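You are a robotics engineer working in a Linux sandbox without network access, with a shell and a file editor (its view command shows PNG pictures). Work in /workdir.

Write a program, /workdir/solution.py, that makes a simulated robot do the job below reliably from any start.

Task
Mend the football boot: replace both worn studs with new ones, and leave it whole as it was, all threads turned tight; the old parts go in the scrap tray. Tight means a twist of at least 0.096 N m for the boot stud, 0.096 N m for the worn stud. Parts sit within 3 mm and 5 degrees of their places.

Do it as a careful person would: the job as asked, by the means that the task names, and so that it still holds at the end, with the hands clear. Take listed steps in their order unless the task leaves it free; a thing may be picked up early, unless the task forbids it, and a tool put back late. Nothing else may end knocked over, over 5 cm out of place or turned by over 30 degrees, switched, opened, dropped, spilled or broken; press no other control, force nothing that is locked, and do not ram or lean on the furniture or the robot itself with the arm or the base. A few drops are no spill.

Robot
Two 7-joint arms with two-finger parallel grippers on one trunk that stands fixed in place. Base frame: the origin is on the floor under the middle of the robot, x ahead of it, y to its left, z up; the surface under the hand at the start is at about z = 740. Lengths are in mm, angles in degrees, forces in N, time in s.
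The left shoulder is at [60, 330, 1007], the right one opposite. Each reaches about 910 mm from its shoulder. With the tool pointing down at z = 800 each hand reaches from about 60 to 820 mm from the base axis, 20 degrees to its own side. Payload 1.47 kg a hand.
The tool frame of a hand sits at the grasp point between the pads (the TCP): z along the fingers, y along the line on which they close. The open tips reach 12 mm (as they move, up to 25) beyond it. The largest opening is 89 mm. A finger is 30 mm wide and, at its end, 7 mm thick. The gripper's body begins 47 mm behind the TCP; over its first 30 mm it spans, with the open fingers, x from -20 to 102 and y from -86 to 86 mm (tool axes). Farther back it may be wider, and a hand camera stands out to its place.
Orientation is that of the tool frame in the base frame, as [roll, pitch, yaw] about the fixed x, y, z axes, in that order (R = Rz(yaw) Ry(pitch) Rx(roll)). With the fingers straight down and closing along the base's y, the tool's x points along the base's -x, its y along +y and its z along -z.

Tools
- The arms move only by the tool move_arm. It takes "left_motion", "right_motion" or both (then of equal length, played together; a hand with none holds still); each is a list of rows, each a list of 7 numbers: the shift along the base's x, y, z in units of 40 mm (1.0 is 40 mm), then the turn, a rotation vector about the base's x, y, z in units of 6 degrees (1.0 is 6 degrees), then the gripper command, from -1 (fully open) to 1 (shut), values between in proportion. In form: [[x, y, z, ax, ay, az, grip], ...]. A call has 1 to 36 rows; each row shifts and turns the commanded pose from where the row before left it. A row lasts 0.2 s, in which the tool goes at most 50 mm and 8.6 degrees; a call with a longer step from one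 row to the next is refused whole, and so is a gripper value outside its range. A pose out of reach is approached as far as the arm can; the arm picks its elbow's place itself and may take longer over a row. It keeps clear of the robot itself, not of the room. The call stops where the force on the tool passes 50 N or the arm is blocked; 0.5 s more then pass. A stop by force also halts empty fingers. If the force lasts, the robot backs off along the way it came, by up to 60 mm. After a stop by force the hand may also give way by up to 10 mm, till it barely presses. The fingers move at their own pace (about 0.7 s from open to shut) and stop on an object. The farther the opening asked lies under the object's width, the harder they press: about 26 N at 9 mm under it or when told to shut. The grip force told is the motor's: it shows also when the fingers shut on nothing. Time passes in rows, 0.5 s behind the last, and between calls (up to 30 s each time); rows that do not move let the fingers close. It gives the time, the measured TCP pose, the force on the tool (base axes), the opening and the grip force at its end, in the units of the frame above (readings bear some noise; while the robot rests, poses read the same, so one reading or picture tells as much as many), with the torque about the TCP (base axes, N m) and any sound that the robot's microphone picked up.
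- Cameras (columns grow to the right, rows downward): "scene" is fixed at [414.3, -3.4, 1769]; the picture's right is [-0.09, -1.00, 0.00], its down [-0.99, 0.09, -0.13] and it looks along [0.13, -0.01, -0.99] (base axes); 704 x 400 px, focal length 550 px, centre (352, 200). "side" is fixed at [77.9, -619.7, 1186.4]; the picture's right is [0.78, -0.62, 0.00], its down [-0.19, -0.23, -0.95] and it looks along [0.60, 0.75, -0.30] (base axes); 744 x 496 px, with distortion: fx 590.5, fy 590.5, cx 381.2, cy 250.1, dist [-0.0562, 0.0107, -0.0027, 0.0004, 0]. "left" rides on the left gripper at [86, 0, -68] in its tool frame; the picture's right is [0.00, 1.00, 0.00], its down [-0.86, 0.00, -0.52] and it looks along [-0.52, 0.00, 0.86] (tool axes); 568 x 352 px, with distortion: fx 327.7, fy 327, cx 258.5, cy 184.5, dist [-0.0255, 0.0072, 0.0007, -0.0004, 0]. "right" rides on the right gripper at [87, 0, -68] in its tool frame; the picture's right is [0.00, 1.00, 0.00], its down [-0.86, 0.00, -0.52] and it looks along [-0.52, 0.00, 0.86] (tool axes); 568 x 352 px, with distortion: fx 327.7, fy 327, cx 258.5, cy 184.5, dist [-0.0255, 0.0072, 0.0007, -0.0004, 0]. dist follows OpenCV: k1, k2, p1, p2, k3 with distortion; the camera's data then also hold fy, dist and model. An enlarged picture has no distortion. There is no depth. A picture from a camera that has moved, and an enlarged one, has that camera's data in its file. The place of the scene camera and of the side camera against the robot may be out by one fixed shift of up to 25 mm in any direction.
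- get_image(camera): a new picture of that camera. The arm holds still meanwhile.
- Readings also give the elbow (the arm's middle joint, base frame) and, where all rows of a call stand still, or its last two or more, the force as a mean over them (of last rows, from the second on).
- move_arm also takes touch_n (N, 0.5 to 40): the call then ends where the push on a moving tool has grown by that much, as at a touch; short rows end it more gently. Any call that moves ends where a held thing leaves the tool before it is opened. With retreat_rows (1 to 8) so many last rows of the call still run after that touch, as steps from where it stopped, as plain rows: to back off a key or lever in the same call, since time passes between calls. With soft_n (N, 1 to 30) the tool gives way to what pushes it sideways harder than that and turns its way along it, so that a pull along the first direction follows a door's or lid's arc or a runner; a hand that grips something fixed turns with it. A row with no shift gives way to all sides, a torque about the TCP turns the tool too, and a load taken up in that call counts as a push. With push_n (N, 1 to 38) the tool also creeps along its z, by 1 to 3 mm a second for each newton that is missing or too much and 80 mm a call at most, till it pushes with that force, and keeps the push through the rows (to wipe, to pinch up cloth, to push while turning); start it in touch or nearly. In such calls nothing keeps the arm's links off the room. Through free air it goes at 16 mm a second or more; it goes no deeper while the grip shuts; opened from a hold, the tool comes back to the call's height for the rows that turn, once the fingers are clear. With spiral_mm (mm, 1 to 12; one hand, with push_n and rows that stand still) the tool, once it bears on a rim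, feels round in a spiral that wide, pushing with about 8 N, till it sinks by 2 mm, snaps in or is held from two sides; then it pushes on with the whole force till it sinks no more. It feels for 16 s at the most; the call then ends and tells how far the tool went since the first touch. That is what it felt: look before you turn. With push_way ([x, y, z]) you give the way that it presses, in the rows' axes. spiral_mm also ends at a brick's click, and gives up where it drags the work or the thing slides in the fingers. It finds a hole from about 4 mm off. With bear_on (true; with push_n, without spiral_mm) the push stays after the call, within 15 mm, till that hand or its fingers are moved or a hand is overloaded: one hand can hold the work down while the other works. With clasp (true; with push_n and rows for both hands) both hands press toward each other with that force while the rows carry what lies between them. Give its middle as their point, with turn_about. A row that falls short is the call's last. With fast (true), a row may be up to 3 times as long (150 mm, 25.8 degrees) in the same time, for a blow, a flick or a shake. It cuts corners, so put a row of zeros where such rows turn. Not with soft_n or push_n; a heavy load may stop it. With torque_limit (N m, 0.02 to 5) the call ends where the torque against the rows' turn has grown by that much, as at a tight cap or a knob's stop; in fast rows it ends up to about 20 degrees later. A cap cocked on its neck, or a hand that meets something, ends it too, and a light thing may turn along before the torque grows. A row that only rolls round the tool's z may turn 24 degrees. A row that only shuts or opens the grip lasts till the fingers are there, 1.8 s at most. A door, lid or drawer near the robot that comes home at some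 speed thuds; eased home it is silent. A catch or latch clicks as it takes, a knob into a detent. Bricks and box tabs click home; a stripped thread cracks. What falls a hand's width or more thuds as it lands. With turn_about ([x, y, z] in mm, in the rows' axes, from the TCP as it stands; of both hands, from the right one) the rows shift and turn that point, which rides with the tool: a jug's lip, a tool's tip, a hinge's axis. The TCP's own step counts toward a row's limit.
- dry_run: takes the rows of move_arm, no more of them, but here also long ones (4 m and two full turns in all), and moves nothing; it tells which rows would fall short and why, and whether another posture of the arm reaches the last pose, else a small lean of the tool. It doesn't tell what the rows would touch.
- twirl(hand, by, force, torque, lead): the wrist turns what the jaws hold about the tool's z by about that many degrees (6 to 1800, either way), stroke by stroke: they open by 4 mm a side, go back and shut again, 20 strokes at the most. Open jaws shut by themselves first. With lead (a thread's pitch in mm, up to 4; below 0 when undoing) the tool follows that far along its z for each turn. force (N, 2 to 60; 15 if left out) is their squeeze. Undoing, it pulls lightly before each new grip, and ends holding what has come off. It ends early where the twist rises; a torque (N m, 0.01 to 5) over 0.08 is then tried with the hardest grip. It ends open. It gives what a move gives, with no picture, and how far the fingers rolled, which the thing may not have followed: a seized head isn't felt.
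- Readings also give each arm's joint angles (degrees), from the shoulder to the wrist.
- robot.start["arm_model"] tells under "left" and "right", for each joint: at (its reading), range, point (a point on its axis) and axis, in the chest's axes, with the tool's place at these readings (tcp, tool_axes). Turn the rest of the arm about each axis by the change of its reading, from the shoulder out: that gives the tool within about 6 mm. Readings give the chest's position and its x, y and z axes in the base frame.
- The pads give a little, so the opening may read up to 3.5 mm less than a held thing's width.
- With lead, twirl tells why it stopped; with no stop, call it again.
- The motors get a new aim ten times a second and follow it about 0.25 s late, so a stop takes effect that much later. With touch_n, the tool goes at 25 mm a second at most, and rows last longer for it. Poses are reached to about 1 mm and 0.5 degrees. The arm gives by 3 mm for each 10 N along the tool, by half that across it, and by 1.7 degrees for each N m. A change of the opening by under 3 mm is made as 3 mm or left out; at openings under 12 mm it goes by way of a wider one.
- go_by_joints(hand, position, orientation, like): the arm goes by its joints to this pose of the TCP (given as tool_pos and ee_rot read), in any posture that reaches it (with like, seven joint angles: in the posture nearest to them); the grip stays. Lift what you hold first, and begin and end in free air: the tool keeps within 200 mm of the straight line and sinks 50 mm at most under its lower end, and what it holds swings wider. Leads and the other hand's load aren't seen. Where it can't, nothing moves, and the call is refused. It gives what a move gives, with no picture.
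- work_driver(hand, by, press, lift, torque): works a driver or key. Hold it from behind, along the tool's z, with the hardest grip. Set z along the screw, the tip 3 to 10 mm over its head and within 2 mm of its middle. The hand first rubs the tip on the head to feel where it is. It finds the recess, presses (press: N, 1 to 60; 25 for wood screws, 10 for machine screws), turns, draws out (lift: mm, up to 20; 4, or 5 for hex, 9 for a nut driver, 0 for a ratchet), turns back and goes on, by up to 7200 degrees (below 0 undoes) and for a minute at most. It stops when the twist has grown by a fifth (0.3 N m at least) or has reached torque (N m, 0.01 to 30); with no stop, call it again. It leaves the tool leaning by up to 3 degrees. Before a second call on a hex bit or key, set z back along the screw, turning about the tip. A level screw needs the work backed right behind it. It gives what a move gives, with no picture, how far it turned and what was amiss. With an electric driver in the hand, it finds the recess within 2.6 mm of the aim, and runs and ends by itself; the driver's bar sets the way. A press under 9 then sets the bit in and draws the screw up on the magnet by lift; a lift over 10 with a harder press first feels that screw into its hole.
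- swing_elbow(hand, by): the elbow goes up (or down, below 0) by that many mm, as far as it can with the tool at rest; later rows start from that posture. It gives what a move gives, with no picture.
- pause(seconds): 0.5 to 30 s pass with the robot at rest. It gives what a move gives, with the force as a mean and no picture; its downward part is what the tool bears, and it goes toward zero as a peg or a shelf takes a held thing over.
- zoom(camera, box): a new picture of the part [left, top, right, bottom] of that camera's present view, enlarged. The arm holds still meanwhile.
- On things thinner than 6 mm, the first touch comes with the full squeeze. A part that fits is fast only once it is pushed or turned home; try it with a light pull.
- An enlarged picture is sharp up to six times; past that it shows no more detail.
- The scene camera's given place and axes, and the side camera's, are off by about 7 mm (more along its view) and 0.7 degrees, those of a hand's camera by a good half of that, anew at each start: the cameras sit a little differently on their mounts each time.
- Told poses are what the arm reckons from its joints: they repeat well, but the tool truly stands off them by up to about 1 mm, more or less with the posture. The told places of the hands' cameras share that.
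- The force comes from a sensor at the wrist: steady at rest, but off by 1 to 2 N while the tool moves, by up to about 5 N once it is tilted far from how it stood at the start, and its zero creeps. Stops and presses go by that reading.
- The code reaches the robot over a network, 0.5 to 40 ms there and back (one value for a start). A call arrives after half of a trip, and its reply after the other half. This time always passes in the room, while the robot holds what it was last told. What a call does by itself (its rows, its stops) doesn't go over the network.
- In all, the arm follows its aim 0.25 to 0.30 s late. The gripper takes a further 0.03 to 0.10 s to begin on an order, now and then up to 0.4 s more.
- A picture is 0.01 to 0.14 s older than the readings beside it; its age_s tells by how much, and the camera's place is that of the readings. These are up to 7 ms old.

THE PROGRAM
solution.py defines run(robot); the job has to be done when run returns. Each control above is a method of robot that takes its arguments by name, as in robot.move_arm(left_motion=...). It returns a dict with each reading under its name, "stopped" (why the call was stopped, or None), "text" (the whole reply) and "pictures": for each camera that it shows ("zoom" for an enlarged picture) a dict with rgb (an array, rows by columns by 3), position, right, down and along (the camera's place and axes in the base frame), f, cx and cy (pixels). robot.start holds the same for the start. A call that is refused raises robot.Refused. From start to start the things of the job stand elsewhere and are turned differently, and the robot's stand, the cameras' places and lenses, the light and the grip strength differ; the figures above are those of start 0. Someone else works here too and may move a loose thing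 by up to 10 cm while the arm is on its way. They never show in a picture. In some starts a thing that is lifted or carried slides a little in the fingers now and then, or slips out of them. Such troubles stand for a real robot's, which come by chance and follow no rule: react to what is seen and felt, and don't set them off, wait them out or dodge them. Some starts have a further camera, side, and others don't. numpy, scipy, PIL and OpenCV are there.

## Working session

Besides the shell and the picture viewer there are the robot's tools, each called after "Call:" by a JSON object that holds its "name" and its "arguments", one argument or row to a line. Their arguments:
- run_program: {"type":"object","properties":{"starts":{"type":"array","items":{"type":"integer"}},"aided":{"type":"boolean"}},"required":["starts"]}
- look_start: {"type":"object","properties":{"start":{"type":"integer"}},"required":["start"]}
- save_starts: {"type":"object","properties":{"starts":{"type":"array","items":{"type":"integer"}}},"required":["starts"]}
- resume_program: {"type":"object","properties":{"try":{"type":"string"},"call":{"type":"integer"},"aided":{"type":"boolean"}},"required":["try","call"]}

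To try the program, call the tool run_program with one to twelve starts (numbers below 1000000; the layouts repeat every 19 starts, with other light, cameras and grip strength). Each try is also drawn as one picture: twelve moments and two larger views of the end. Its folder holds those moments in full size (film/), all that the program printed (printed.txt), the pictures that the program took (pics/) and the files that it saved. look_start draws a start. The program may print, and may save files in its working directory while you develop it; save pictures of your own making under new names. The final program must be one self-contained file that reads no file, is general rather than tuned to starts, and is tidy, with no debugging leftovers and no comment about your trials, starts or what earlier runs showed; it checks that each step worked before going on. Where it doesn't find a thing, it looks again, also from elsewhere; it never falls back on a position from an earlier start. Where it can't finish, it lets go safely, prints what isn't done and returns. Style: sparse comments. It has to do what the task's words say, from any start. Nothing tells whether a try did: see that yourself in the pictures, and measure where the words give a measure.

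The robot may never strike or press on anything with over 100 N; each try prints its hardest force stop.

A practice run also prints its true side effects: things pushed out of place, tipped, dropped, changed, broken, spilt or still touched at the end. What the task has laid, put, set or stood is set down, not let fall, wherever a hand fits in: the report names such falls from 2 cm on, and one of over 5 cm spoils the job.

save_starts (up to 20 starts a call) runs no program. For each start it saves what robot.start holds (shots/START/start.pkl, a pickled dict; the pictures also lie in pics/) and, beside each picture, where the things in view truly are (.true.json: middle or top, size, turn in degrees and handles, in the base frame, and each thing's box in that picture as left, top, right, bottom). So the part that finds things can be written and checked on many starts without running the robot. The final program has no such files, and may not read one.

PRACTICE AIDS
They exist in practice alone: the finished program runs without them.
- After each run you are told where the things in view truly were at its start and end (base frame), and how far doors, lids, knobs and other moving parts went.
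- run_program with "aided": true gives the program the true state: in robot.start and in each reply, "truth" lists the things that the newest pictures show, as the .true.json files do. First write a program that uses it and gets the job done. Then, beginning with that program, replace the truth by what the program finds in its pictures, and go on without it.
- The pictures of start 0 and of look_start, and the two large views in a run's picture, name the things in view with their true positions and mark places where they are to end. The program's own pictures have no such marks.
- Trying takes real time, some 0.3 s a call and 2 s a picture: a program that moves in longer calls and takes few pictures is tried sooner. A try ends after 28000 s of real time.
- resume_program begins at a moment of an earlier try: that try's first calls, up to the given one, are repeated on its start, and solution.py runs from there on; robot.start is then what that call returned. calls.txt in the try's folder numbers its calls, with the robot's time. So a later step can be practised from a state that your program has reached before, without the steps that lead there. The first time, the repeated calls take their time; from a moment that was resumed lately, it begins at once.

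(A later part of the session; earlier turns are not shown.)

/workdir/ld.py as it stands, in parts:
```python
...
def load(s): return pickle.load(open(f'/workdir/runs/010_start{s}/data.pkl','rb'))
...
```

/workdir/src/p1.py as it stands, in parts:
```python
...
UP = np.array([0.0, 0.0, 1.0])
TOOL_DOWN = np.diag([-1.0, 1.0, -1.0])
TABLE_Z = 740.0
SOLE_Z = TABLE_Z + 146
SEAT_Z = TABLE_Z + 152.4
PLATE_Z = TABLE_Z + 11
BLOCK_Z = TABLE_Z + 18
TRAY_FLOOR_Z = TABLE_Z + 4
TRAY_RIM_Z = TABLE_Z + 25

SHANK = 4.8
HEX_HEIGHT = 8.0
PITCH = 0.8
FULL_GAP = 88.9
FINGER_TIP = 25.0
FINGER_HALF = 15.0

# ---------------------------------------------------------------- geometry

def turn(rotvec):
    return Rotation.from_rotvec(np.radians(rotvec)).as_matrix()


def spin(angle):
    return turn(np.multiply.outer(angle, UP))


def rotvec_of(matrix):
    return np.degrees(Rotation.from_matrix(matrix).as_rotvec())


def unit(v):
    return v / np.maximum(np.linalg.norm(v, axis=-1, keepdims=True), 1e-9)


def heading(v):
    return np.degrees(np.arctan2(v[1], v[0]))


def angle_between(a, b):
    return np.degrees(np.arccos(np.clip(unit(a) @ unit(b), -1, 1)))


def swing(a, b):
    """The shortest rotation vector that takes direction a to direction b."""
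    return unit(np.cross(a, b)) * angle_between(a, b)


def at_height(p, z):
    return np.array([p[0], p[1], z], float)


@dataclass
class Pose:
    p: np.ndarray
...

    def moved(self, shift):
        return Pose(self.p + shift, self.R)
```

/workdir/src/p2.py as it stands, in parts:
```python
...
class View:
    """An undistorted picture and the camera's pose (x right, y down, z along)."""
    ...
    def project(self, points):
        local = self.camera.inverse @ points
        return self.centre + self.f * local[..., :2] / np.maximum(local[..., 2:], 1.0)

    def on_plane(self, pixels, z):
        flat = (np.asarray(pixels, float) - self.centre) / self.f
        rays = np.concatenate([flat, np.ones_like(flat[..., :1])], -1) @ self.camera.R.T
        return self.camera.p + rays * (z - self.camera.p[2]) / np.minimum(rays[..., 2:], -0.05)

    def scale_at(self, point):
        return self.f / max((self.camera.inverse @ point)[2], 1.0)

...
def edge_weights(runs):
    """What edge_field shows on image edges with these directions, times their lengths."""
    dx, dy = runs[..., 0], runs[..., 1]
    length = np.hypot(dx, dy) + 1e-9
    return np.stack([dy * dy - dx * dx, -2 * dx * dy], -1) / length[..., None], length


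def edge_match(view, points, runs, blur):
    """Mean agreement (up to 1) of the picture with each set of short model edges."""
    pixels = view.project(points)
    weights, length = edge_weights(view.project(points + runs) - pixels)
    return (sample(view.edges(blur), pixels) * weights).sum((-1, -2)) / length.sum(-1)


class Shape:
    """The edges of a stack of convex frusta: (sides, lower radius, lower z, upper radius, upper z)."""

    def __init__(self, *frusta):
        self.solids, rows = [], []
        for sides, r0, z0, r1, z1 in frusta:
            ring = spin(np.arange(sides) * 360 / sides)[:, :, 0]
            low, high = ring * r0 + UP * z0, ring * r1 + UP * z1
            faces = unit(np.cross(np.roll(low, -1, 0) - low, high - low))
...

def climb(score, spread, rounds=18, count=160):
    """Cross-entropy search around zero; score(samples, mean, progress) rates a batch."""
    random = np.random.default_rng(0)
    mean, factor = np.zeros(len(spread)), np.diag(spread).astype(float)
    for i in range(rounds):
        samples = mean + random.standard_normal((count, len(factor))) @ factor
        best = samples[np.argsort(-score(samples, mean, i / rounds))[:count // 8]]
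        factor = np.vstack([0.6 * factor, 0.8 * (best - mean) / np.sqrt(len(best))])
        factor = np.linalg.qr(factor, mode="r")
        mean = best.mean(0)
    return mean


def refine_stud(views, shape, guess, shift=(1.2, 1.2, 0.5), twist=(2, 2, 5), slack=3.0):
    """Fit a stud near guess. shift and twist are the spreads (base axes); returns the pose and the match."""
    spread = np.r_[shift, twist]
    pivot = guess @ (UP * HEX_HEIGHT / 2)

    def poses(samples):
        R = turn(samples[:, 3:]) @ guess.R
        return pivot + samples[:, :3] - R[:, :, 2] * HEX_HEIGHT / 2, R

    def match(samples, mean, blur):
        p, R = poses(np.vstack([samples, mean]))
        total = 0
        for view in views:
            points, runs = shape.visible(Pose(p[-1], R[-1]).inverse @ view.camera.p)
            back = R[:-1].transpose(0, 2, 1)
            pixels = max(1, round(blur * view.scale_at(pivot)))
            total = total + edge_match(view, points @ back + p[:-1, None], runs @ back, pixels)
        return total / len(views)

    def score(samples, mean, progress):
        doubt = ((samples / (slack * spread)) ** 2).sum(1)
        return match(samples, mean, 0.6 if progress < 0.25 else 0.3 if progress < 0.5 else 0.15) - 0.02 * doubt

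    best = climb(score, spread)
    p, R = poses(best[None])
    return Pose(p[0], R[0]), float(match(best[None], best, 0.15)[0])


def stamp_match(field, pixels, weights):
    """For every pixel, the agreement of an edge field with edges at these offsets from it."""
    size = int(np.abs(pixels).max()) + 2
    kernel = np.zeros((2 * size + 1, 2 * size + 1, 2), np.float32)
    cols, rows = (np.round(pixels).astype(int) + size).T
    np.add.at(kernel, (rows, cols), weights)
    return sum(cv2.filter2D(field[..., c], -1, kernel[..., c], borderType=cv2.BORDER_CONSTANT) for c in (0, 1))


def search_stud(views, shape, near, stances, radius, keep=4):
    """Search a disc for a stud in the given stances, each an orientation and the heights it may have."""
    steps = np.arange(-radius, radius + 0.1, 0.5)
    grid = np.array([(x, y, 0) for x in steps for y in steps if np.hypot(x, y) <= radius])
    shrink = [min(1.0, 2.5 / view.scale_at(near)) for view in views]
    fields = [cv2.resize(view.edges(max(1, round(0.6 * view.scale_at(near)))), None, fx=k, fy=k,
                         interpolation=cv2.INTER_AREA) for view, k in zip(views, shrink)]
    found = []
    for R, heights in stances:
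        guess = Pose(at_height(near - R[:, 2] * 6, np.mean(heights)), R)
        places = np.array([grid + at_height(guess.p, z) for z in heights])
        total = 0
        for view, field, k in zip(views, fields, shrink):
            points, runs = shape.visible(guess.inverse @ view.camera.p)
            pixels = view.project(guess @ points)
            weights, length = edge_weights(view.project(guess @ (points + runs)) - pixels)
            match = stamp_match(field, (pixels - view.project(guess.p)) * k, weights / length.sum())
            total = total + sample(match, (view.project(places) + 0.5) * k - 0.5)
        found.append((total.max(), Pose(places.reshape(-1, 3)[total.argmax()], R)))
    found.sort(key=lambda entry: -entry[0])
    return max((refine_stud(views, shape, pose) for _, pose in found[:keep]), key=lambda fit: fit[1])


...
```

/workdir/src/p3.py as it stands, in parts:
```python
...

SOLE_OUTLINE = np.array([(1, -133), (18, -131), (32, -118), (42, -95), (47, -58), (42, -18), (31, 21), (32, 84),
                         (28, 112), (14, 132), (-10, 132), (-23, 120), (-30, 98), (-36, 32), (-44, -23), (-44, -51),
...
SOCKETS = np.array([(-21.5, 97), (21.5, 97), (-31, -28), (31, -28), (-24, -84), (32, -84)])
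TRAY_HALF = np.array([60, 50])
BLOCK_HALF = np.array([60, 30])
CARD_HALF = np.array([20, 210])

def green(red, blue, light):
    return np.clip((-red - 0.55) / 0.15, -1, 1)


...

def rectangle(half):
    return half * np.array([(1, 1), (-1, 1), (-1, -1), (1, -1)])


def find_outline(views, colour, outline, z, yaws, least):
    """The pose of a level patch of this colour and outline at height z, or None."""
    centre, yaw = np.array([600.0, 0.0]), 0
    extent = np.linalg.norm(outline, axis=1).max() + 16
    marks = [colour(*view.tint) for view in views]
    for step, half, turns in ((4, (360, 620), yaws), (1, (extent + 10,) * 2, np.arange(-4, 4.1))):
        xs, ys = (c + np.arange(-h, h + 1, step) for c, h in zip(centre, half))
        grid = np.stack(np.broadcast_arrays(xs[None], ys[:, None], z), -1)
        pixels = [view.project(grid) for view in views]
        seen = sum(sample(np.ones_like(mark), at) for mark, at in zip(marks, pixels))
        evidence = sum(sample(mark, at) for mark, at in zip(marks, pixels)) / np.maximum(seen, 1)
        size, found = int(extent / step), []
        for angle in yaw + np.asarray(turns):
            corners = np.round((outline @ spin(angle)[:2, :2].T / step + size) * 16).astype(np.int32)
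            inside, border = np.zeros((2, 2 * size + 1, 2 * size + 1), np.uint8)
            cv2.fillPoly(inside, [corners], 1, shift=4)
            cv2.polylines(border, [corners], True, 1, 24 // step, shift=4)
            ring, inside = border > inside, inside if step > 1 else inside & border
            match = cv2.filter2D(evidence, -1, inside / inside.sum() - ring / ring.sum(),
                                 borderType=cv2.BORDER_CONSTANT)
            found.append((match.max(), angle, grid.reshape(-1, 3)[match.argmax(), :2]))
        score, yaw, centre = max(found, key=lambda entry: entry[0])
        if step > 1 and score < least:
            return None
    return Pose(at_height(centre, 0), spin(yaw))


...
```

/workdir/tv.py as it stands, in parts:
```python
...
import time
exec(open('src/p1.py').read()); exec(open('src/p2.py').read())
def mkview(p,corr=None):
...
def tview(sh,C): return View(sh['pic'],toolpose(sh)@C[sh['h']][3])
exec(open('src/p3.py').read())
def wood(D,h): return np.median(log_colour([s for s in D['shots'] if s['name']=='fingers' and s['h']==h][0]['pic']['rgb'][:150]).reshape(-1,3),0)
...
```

View /workdir/v/a.png

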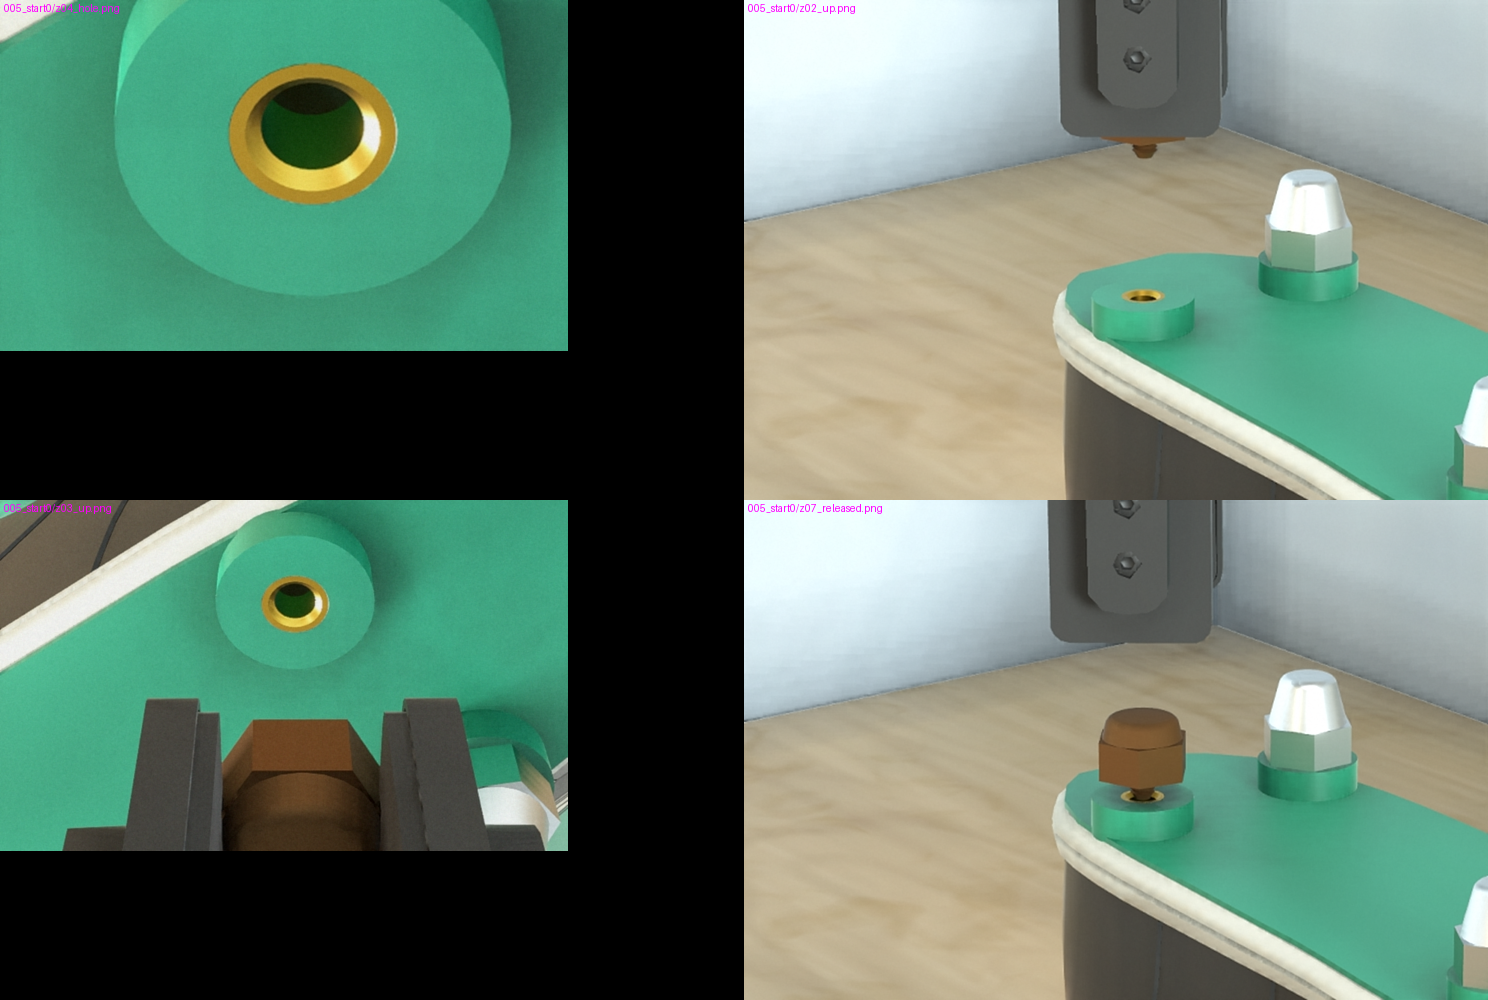

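```bash
cd /workdir; python - <<'E'
s=open('src/p2.py').read()
a=s.index('class Shape:'); b=s.index('def climb(')
s=s[:a]+'''def ring(sides, radius):
    return spin(np.arange(sides) * 360 / sides)[:, :2, 0] * radius


def rectangle(half):
    return np.array([(1, 1), (-1, 1), (-1, -1), (1, -1)]) * half


class Shape:
    """The edges of a stack of convex solids, each (outline, lower z, upper z, taper, has a crisp top)."""

    def __init__(self, *solids):
        self.solids, rows = [], []
        for outline, z0, z1, taper, crisp in solids:
            sides = len(outline)
            low, high = np.c_[outline, np.full(sides, z0)], np.c_[outline * taper, np.full(sides, z1)]
            faces = unit(np.cross(np.roll(low, -1, 0) - low, high - low))
            self.solids.append((np.vstack([faces, UP, -UP]), np.r_[(faces * low).sum(1), z1, -z0]))
            for k in range(sides):
                for a, b, other, sharp in ((low[k], high[k], faces[k - 1], sides <= 6),
                                           (low[k], low[(k + 1) % sides], -UP, True),
                                           (high[k], high[(k + 1) % sides], UP, crisp)):
                    count = min(int(np.ceil(np.linalg.norm(b - a) / 1.5)), 30)
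                    rows += [(a + (b - a) * (i + 0.5) / count, (b - a) / count, faces[k], other, sharp)
                             for i in range(count)]
        self.points, self.runs, self.face_a, self.face_b, self.sharp = map(np.array, zip(*rows))

    def visible(self, eye):
        """Points and runs of the edges that show from eye, in the shape's own frame."""
        rays = unit(eye - self.points)
        a, b = (rays * self.face_a).sum(1) > 0, (rays * self.face_b).sum(1) > 0
        shows = np.where(self.sharp, a | b, a ^ b)
        for normals, offsets in self.solids:
            closing = rays @ normals.T
            reach = (offsets - 0.15 - self.points @ normals.T) / np.where(closing == 0, 1e-9, closing)
            enters = np.where(closing < 0, reach, 0).max(1)
            shows &= enters >= np.where(closing >= 0, reach, np.inf).min(1)
        return self.points[shows], self.runs[shows]


def stud_shape(height, taper):
    """The origin is on the face that bears on the boot; z points to the tip, x to a corner of the hexagon."""
    return Shape((ring(12, 2.4), -SHANK, 0, 1, False), (ring(6, 9.8), 0, HEX_HEIGHT, 1, True),
                 (ring(18, 8.2), HEX_HEIGHT, height, taper, False))


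NEW_STUD = stud_shape(17.3, 0.68)
WORN_STUD = stud_shape(12.0, 0.865)
SOCKET = Shape((ring(30, 10.4), SOLE_Z - SEAT_Z, 0, 1, True), (ring(20, 4.4), 0, 0.1, 1, True),
               (ring(20, 3.55), 0, 0.1, 1, True))
BLOCK = Shape((rectangle(BLOCK_HALF), TABLE_Z, BLOCK_Z, 1, True),
              *((rectangle([2.8, 2.8]) + [x, 0], BLOCK_Z, BLOCK_Z + 0.1, 1, True) for x in (-30, 30)))


'''+s[b:]
a=s.index('def refine_stud('); b=s.index('def stamp_match(')
s=s[:a]+'''def refine(views, shape, guess, shift=(1.2, 1.2, 0.6), twist=(2, 2, 5), grain=0.15):
    """Fit a shape near guess, given the spreads of its pose in the views' axes. Returns the pose and the match."""
    spread = np.r_[shift, twist]
    middle = shape.points.mean(0)
    pivot = guess @ middle

    def poses(samples):
        R = turn(samples[:, 3:]) @ guess.R
        return pivot + samples[:, :3] - R @ middle, R

    def match(samples, mean, blur):
        p, R = poses(np.vstack([samples, mean]))
        back = R[:-1].transpose(0, 2, 1)
        total = 0
        for view in views:
            points, runs = shape.visible(Pose(p[-1], R[-1]).inverse @ view.camera.p)
            pixels = max(1, round(blur * view.scale_at(pivot)))
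            total = total + edge_match(view, points @ back + p[:-1, None], runs @ back, pixels)
        return total / len(views)

    def score(samples, mean, progress):
        blur = grain * (4 if progress < 0.25 else 2 if progress < 0.5 else 1)
        return match(samples, mean, blur) - 0.002 * ((samples / spread) ** 2).sum(1)

    best = climb(score, spread)
    p, R = poses(best[None])
    return Pose(p[0], R[0]), float(match(best[None], best, grain)[0])


'''+s[b:]
a=s.index('def search_stud(')
s=s[:a]+'''def search(view, shape, near, stances, radius, twist=(2, 2, 5)):
    """Search along the line of sight to near for a shape in the given stances, each an orientation and a height."""
    scale = view.scale_at(near)
    shrink = min(1.0, 2.5 / scale)
    edges = cv2.resize(view.edges(max(1, round(0.5 * scale))), None, fx=shrink, fy=shrink,
                       interpolation=cv2.INTER_AREA)
    rows, cols = np.indices(edges.shape[:2])
    target, middle, found = view.project(near), shape.points.mean(0), []
    outside = np.hypot(cols / shrink - target[0], rows / shrink - target[1]) > radius * scale
    for R, z in stances:
        offset = R @ middle
        guess = Pose(view.on_plane(target, z + offset[2]) - offset, R)
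        points, runs = shape.visible(guess.inverse @ view.camera.p)
        pixels = view.project(guess @ points)
        weights, length = edge_weights(view.project(guess @ (points + runs)) - pixels)
        match = stamp_match(edges, (pixels - target) * shrink, weights / length.sum()) - outside
        pixel = (np.array(np.unravel_index(match.argmax(), match.shape))[::-1] + 0.5) / shrink - 0.5
        found.append((match.max(), Pose(view.on_plane(pixel, z + offset[2]) - offset, R)))
    picks = []
    for _, pose in sorted(found, key=lambda entry: -entry[0]):
        if len(picks) < 5 and all(angle_between(pose.axis, other.axis) > 12 or abs(pose.p[2] - other.p[2]) > 1
                                  for other in picks):
            picks.append(pose)
    return max((refine([view], shape, pose, twist=twist) for pose in picks), key=lambda fit: fit[1])


def upright_stances(*heights):
    return [(spin(roll), z) for z in heights for roll in range(0, 60, 10)]


def resting_stances(shape, floor):
    """The ways in which a loose stud rests on a level surface: on either end, on a flat, or tipped on its cone."""
    stances = upright_stances(floor + SHANK, *([floor] if floor == BLOCK_Z else []))
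    stances += [(spin(roll) @ turn([180, 0, 0]), floor + shape.points[:, 2].max() + 0.6) for roll in range(0, 60, 10)]
    for tilt, rise in ((90, 8.5), (106, 10.4)):
        stances += [(spin(yaw) @ turn([0, tilt, 0]), floor + rise) for yaw in range(0, 360, 10)]
    return stances


'''
open('src/p2.py','w').write(s)
s=open('src/p3.py').read()
a=s.index('SOLE_OUTLINE'); b=s.index('def green')
const=s[a:b].rstrip()+'\n'; s=s[:a]+s[b:]
a=s.index('def rectangle'); b=s.index('def find_outline'); s=s[:a]+s[b:]
open('src/p3.py','w').write(s)
s=open('src/p1.py').read()
s=s.replace('SHANK = 4.8',const+'\nSHANK = 4.8')
s=s.replace('''

# ---------------------------------------------------------------- geometry''','''

class Setback(Exception):
    """A step did not go as planned; the scene has to be looked at anew."""


# ---------------------------------------------------------------- geometry''')
s=s.replace('''    def moved(self, shift):
        return Pose(self.p + shift, self.R)
''','''    def moved(self, shift):
        return Pose(self.p + shift, self.R)

    def turned(self, rotvec, about):
        return Pose(about + turn(rotvec) @ (self.p - about), turn(rotvec) @ self.R)

    def angle_to(self, other):
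        return np.linalg.norm(rotvec_of(other.R @ self.R.T))
''')
s=s.replace('''def heading(v):''','''def distance(a, b):
    return float(np.linalg.norm(np.subtract(a, b)))


def heading(v):''')
s=s.replace('@dataclass\nclass Pose','@dataclass(eq=False)\nclass Pose')
open('src/p1.py','w').write(s)
E
cat > src/p4.py <<'E'
# ---------------------------------------------------------------- what stands where

@dataclass(eq=False)
class Stud:
    shape: Shape
    pose: Pose

    @property
    def middle(self):
        return self.pose @ (UP * HEX_HEIGHT / 2)


@dataclass
class Box:
    frame: Pose
    half: tuple
    low: float
    high: float
    rounding: float = 0.0

    def gaps(self, points):
        """Signed distances sideways and upright."""
        local = (points - self.frame.p) @ self.frame.R
        flat = np.abs(local[..., :2]) - self.half + self.rounding
        side = np.linalg.norm(np.maximum(flat, 0), axis=-1) + np.minimum(flat.max(-1), 0) - self.rounding
        return side, np.maximum(self.low - local[..., 2], local[..., 2] - self.high)

    def distance(self, points):
        side, rise = self.gaps(points)
        return np.hypot(np.maximum(side, 0), np.maximum(rise, 0)) + np.minimum(np.maximum(side, rise), 0)


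def part(frame, x, y, *size):
    return Box(frame @ Pose(np.array([x, y, 0.0]), np.eye(3)), *size)


@dataclass
class Scene:
    boot: Pose = None
    tray: Pose = None
    block: Pose = None
    card: Pose = None
    fitted: dict = field(default_factory=dict)
    loose: list = field(default_factory=list)

    def socket(self, k):
        return self.boot @ [*SOCKETS[k], SEAT_Z]

    def floors(self):
        """The things with a level top that a stud can rest on."""
        boxes = [Box(Pose(np.zeros(3), np.eye(3)), (2000, 2000), 0, TABLE_Z)]
        if self.boot:
            boxes += [part(self.boot, 0, 6.5, (60, 129), TABLE_Z, PLATE_Z, 18),
                      part(self.boot, 1, -56, (50, 85), SOLE_Z - 40, SOLE_Z, 44),
                      part(self.boot, -1, 10, (42, 70), SOLE_Z - 92, SOLE_Z, 25),
                      part(self.boot, 0, 80, (38, 57), PLATE_Z, SOLE_Z, 30)]
        if self.block:
            boxes.append(Box(self.block, BLOCK_HALF, TABLE_Z, BLOCK_Z))
        if self.tray:
            boxes.append(Box(self.tray, TRAY_HALF, TABLE_Z, TRAY_FLOOR_Z))
        return boxes

    def fixtures(self):
        boxes = self.floors()
        if self.boot:
            boxes += [part(self.boot, x, y, (10.5, 10.5), SOLE_Z, SEAT_Z, 10.5) for x, y in SOCKETS]
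        if self.tray:
            long, wide = TRAY_HALF
            for side in (-1, 1):
                boxes += [part(self.tray, side * (long - 3), 0, (5, wide), TABLE_Z, TRAY_RIM_Z),
                          part(self.tray, 0, side * (wide - 3), (long, 5), TABLE_Z, TRAY_RIM_Z)]
        if self.card:
            leaning = self.card @ Pose(np.array([-CARD_HALF[0] - 3, 0, TABLE_Z]), turn([0, 30, 0]))
            boxes.append(part(leaning, 100, 0, (100, CARD_HALF[1] + 20), 0, 340))
        return boxes

    def obstacles(self, without=None):
        boxes = self.fixtures()
        for stud in [*self.fitted.values(), *self.loose]:
            if stud and (without is None or distance(stud.middle, without) > 15):
                boxes.append(Box(stud.pose, (10, 10), -SHANK, 18.5, 10))
        return boxes

    def floor_under(self, point):
        return max(box.high for box in self.fixtures()
                   if box.frame.axis[2] > 0.99 and box.high < max(point[2], TABLE_Z + 1) and box.gaps(point)[0] < 0)

    def in_tray(self, point):
        return bool((np.abs(self.tray.inverse @ point)[:2] < TRAY_HALF - 4).all())

    def resting_places(self, view, pixel):
        """Where a stud that shows at this pixel may be: (point, floor) for each surface in plain sight there."""
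        places, fixtures = {}, self.fixtures()
        for floor in self.floors():
            point = view.on_plane(pixel, floor.high + 9)
            sight = point + unit(view.camera.p - point) * np.arange(10, 260, 3)[:, None]
            if (floor.gaps(point)[0] < -3 and clearance(point, fixtures) > 3 and clearance(sight, fixtures) > -2
                    and clearance(point, self.obstacles()) > 4):
                places[floor.high] = point
        return [(point, z) for z, point in places.items()]


def clearance(points, boxes):
    return min(box.distance(points).min() for box in boxes)


def surface_points(x, y, z, step):
    """Points on the faces of a box, given by its ranges."""
    axes = [np.linspace(a, b, int(np.ceil(abs(b - a) / step)) + 1) for a, b in (x, y, z)]
    grid = np.stack(np.meshgrid(*axes, indexing="ij"), -1)
    shell = np.ones(grid.shape[:3], bool)
    shell[1:-1, 1:-1, 1:-1] = False
    return grid[shell]


HAND_BODY = np.vstack([surface_points(*box, 16) for box in (
    ((-13, 13), (-63, 63), (-75, -36)), ((-26, 26), (-50, 50), (-80, -45)), ((-38, 38), (-50, 50), (-150, -80)),
    ((-55, -32), (-17, 17), (-120, -80)), ((35, 90), (-10, 10), (-135, -90)), ((74, 110), (-20, 20), (-104, -64)),
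    ((-45, 45), (-45, 45), (-290, -150)))])
FINGER = np.vstack([surface_points((-FINGER_HALF, FINGER_HALF), (0, 7), (15, FINGER_TIP), 4),
                    surface_points((-FINGER_HALF, FINGER_HALF), (0, 13), (-13, 12), 7),
                    surface_points((-13, 13), (4, 26), (-36, -15), 9)])


def hand_points(*gaps):
    fingers = np.vstack([FINGER + [0, gap / 2, 0] for gap in gaps])
    return np.vstack([HAND_BODY, fingers, fingers * [1, -1, 1]])


E
cat > src/p5.py <<'E'
# ---------------------------------------------------------------- arms and hands

class Arm:
    """Kinematics of one arm. Postures keep the third joint at zero, which holds the elbow up and inboard."""

    def __init__(self, model, chest):
        self.rest, self.limits = np.array(model["at"]), np.array(model["range"])
        self.points, self.axes = chest @ model["point"], unit(np.array(model["axis"]) @ chest.R.T)
        self.tool = chest @ Pose(np.array(model["tcp"]), square_up(model["tool_axes"]))

    def outward(self, point):
        return unit(at_height(point - self.points[0], 0))

    def forward(self, joints):
        frame, points, axes = Pose(np.zeros(3), np.eye(3)), [], []
        for point, axis, R in zip(self.points, self.axes, turn(self.axes * (joints - self.rest)[:, None])):
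            points.append(frame @ point)
            axes.append(frame.R @ axis)
            frame = frame @ Pose(point - R @ point, R)
        return frame @ self.tool, np.array(points), np.array(axes)

    def solve(self, goal):
        """Joint angles for a tool pose, the limits aside; None if it is out of reach."""
        outward = self.outward(goal @ [0, 0, -250])
        lean = np.degrees(np.arctan2(goal.axis @ outward, -goal.axis[2]))
        joints = np.array([heading(outward) * np.sign(self.axes[0, 2]), 0, 0, 110, 0, 70 - 1.4 * lean, 0])
        tool, _, axes = self.forward(joints)
        joints[6] = rotvec_of(turn(swing(goal.axis, tool.axis)) @ goal.R @ tool.R.T) @ axes[6]
        for _ in range(30):
            tool, points, axes = self.forward(joints)
            error = np.r_[goal.p - tool.p, 300 * np.radians(rotvec_of(goal.R @ tool.R.T))]
            if np.linalg.norm(error) < 0.3:
                return (joints + 180) % 360 - 180
            jacobian = np.vstack([np.cross(axes, tool.p - points).T, 300 * axes.T]) * [1, 1, 0, 1, 1, 1, 1]
            step = np.linalg.solve(jacobian.T @ jacobian + 100 * np.eye(7), jacobian.T @ error)
            joints = joints + np.degrees(step) * min(1, 0.4 / np.abs(step).max())
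        return None

    def allows(self, joints):
        return joints is not None and (joints > self.limits[:, 0] + 5).all() and (joints < self.limits[:, 1] - 5).all()

    def within_reach(self, pose, most=12):
        """The pose, leant about the fingertips as little as the arm's length demands; None if that is too much."""
        outward = self.outward(pose.p)
        for lean in range(most + 1):
            leant = pose.turned(np.cross(outward, UP) * lean, pose @ [0, 0, FINGER_TIP])
            if self.solve(leant.moved(outward * 4)) is not None:
                return leant
        return None

    def drawn_back(self, pose, z):
        """The pose drawn back to at least this height."""
        way = -pose.axis if pose.axis[2] < -0.6 else UP
        return self.within_reach(pose.moved(way * max(0, z - pose.p[2]) / way[2]))


def square_up(axes):
    return Rotation.from_matrix(np.array(axes, float).T).as_matrix()


def looking_down(x, y, z, yaw):
    """The tool pointing down, with its camera looking toward the given heading."""
    return Pose(np.array([x, y, z], float), spin(yaw) @ TOOL_DOWN)


class Hand:
    def __init__(self, robot, side):
        start = robot.start
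        self.robot, self.side = robot, side
        self.sign = 1 if side == "left" else -1
        self.arm = Arm(start["arm_model"][side], Pose(np.array(start["chest position"]), square_up(start["chest axes"])))
        self.note(start)
        self.aim, self.grip, self.held, self.wood = self.pose, -1.0, None, 0.0
        self.lens = start["pictures"][side]
        camera = Pose(np.array(self.lens["position"]), square_up([self.lens[k] for k in ("right", "down", "along")]))
        self.mount = self.pose.inverse @ camera

    def note(self, reply):
        rot = Rotation.from_euler("xyz", reply[f"{self.side}_ee_rot"], degrees=True)
        self.pose = Pose(np.array(reply[f"{self.side}_tool_pos"], float), rot.as_matrix())
        self.joints = np.array(reply[f"{self.side}_joint angles"], float)
        self.gap = reply[f"{self.side}_finger_gap"]

    def call(self, control, **arguments):
        """Run a control of the robot; returns why it stopped early, or an empty string."""
        try:
            reply = getattr(self.robot, control)(**arguments)
        except self.robot.Refused as refusal:
            raise Setback(f"{control} was refused: {refusal}") from None
        self.note(reply)
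        stopped = reply["stopped"] or ""
        if stopped or control == "twirl" or distance(self.aim.p, self.pose.p) > 1.5 or self.aim.angle_to(self.pose) > 1:
            self.aim = self.pose
        if self.held and self.gap < 9:
            self.held = None
            self.open_to(30)
            raise Setback(f"a stud slipped from the {self.side} hand")
        return stopped

    def play(self, row, count=1, **options):
        rows = [[*map(float, row), float(self.grip)]] * count
        return self.call("move_arm", **{f"{self.side}_motion": rows}, **options)

    def move(self, goal, speed=120, **options):
        """Go straight to a pose; returns why the move stopped early, or an empty string."""
        shift, twist = goal.p - self.aim.p, rotvec_of(goal.R @ self.aim.R.T)
        count = int(np.ceil(max(np.linalg.norm(shift) / (speed * 0.2), np.linalg.norm(twist) / 6, 1)))
        for done in range(0, count, 36):
            rows = min(36, count - done)
            self.aim = self.aim.turned(twist * rows / count, self.aim.p).moved(shift * rows / count)
            stopped = self.play(np.r_[shift / 40, twist / 6] / count, rows, **options)
            if stopped:
                return stopped
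        return ""

    def go(self, goal, speed=120, **options):
        if distance(goal.p, self.aim.p) > 0.3 or goal.angle_to(self.aim) > 0.3:
            stopped = self.move(goal, speed, **options)
            if stopped or distance(goal.p, self.pose.p) > 8:
                raise Setback(f"the {self.side} hand did not arrive: {stopped or 'it fell short'}")

    def open_to(self, gap):
        self.held, self.grip = None, max(-1, 1 - 2 * gap / FULL_GAP)
        self.play(np.zeros(6))

    def shut(self):
        self.grip = 1
        self.play(np.zeros(6))

    def outline(self):
        points = hand_points(self.gap)
        return np.vstack([points, self.held.pose @ self.held.shape.points[::4]]) if self.held else points

    def room(self, joints, points, boxes):
        """The clearance of the hand and the wrist in a posture."""
        tool, centres, _ = self.arm.forward(joints)
        return min(clearance(tool @ points, boxes), clearance(centres[5], boxes) - 50)

    def route(self, goal, boxes):
        """Poses and postures on a free way to the goal: back out, across by joints, and in again."""
        points = self.outline()
        for z, (back, up) in itertools.product((TABLE_Z + 90, SOLE_Z + 90, SOLE_Z + 150),
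                                               ((0, 0), (0, 50), (110, 0), (110, 70))):
            poses = [self.arm.drawn_back(pose, z) for pose in (self.pose, goal)]
            postures = [pose and self.arm.solve(pose) for pose in poses]
            if postures[0] is None or not self.arm.allows(postures[1]):
                continue
            postures[0][6] = self.joints[6]
            needed = min(15, min(self.room(q, points, boxes) for q in postures) - 1)
            if back or up:
                halfway = self.arm.forward(np.mean(postures, 0))[0]
                poses.insert(1, halfway.moved(UP * up - self.arm.outward(halfway.p) * back))
                postures.insert(1, self.arm.solve(poses[1]))
            if (needed > 3 and all(map(self.arm.allows, postures[1:]))
                    and all(self.is_free(a, b, points, boxes, needed) for a, b in zip(postures, postures[1:]))):
                return poses, postures
        raise Setback(f"the {self.side} hand has no free way")

    def is_free(self, a, b, points, boxes, needed):
        path = np.linspace(a, b, int(np.abs(b - a)[:6].max() / 2 + abs(b - a)[6] / 8) + 3)
        track = np.array([self.arm.forward(q)[0].p for q in path])
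        swerve = np.linalg.norm(track - np.linspace(track[0], track[-1], len(track)), axis=1).max()
        return (swerve < 170 and track[:, 2].min() > min(track[0, 2], track[-1, 2]) - 35
                and all(self.room(q, points, boxes) > needed for q in path))

    def travel(self, goal, scene):
        if distance(goal.p, self.pose.p) < 15 and goal.angle_to(self.pose) < 15:
            return self.go(goal)
        poses, postures = self.route(goal, scene.obstacles())
        self.go(poses[0])
        for pose, joints in zip(poses[1:], postures[1:]):
            self.aim = pose
            stopped = self.call("go_by_joints", hand=self.side, position=pose.p.tolist(), like=joints.tolist(),
                                orientation=Rotation.from_matrix(pose.R).as_euler("xyz", degrees=True).tolist())
            if stopped:
                raise Setback(f"the {self.side} hand did not arrive: {stopped}")
        self.go(goal, 80)

    def snap(self, point=None, size=0):
        """A view from the hand's camera: all of it, or enlarged so that it spans size around a point."""
        camera = self.pose @ self.mount
        middle = half = np.array(self.lens["rgb"].shape[1::-1]) / 2
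        if point is not None:
            wide = View(self.lens, camera)
            half = middle * np.clip(size / 2 * wide.scale_at(point) / middle[1], 1 / 6, 1)
            middle = np.clip(wide.project(point), half, 2 * middle - half)
        box = [int(round(v)) for v in (*(middle - half), *(middle + half))]
        return View(self.robot.zoom(camera=self.side, box=box)["pictures"]["zoom"], camera, self.wood)

    def look_at_grip(self):
        """Measure how the stud sits between the fingers."""
        view = self.snap(self.pose @ self.held.middle, 50)
        view.camera = self.mount
        stances = [self.held.pose.turned([0, tilt, 0], self.held.middle) for tilt in (0, -12, 12)]
        pose, match = max((refine([view], self.held.shape, guess.moved([x, 0, z]), (1.2, 0.3, 1.2), (1.5, 4, 1.5))
                           for guess in stances for x, z in ((0, 0), (-3, 0), (3, 0), (0, 3))), key=lambda fit: fit[1])
        if match > 0.3:
            self.held.pose = pose


E
cat > tk.py <<'E'
from tv import *
exec(open('src/p4.py').read()); exec(open('src/p5.py').read())
st=pickle.load(open('shots/0/start.pkl','rb'))
class R: start=st
H={h:Hand(R,h) for h in('left','right')}
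if __name__=='__main__':
  for h,hand in H.items():
    A=hand.arm; print(h,A.solve(hand.pose).round(1),hand.joints)
    for z in (766,918,950,975):
        for r in range(680,740):
            if A.solve(looking_down(60+r*.866,330*hand.sign-r*.5*hand.sign,z,90)) is None: break
        print(z,r-1,A.solve(looking_down(60+(r-5)*.866,330*hand.sign-(r-5)*.5*hand.sign,z,90)).round(0))
  A=H['right'].arm; t0=time.time()
  for az in (0,20,40,60):
    for th in (80,90,96):
        P=Pose(np.array([586,98,912.]),spin(az)@turn([0,-th,0])@spin(180)@TOOL_DOWN); P=P.moved(-P.axis*17); q=A.solve(P)
        print(az,th,None if q is None else (q.round(0),A.forward(q)[1][5].round(0),A.allows(q)))
  print(time.time()-t0,len(hand_points(20)))
E
python tk.py
```

```text
left [  33.6  -17.2    0.   102.4    0.    94.8 -146.4] [  50.6  -17.8  -13.2  102.4   -4.    95.  -142.4]
766 725 [ 30.  72.   0.  36.   0.  72. -60.]
918 705 [ 30.  59.   0.  36.   0.  85. -60.]
950 696 [ 30.  55.   0.  36.   0.  88. -60.]
975 688 [ 30.  53.   0.  36.   0.  91. -60.]
right [  29.3  -22.3    0.   103.     0.    99.3 -150.8] [  70.3  -26.7  -27.6  102.6  -12.2  101.  -137.2]
766 725 [ 30.  72.   0.  36.  -0.  72. 120.]
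918 705 [ 30.  59.   0.  36.  -0.  85. 120.]
950 696 [ 30.  55.   0.  37.  -0.  88. 120.]
975 688 [ 30.  53.   0.  36.  -0.  91. 120.]
0 80 (array([ 62.,  56.,   0.,  88.,  72., -65., -35.]), array([315., 141., 896.]), np.True_)
0 90 (array([ 61.,  63.,   0.,  85.,  65., -75., -29.]), array([322., 135., 845.]), np.True_)
0 96 (array([ 60.,  68.,   0.,  81.,  61., -80., -27.]), array([331., 133., 817.]), np.True_)
20 80 (array([ 53.,  45.,   0., 114.,  37., -63., -13.]), array([324.,  20., 885.]), np.True_)
20 90 (array([ 52.,  53.,   0., 109.,  33., -75., -10.]), array([334.,  20., 837.]), np.True_)
20 96 (array([ 51.,  59.,   0., 104.,  31., -81.,  -9.]), array([343.,  22., 810.]), np.True_)
40 80 (array([ 38.,  42.,   0., 122.,  -2., -64.,   0.]), array([377., -78., 883.]), np.True_)
40 90 (array([ 39.,  51.,   0., 116.,  -1., -77.,   0.]), array([384., -72., 836.]), np.True_)
40 96 (array([ 39.,  56.,   0., 111.,  -1., -83.,   0.]), array([391., -66., 809.]), np.True_)
60 80 (array([ 24.,  46.,   0., 113., -40., -63.,  14.]), array([ 466., -147.,  885.]), np.True_)
60 90 (array([ 25.,  54.,   0., 108., -36., -75.,  11.]), array([ 466., -138.,  837.]), np.True_)
60 96 (array([ 26.,  59.,   0., 103., -34., -81.,  10.]), array([ 470., -129.,  810.]), np.True_)
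0.015298128128051758 1310
```

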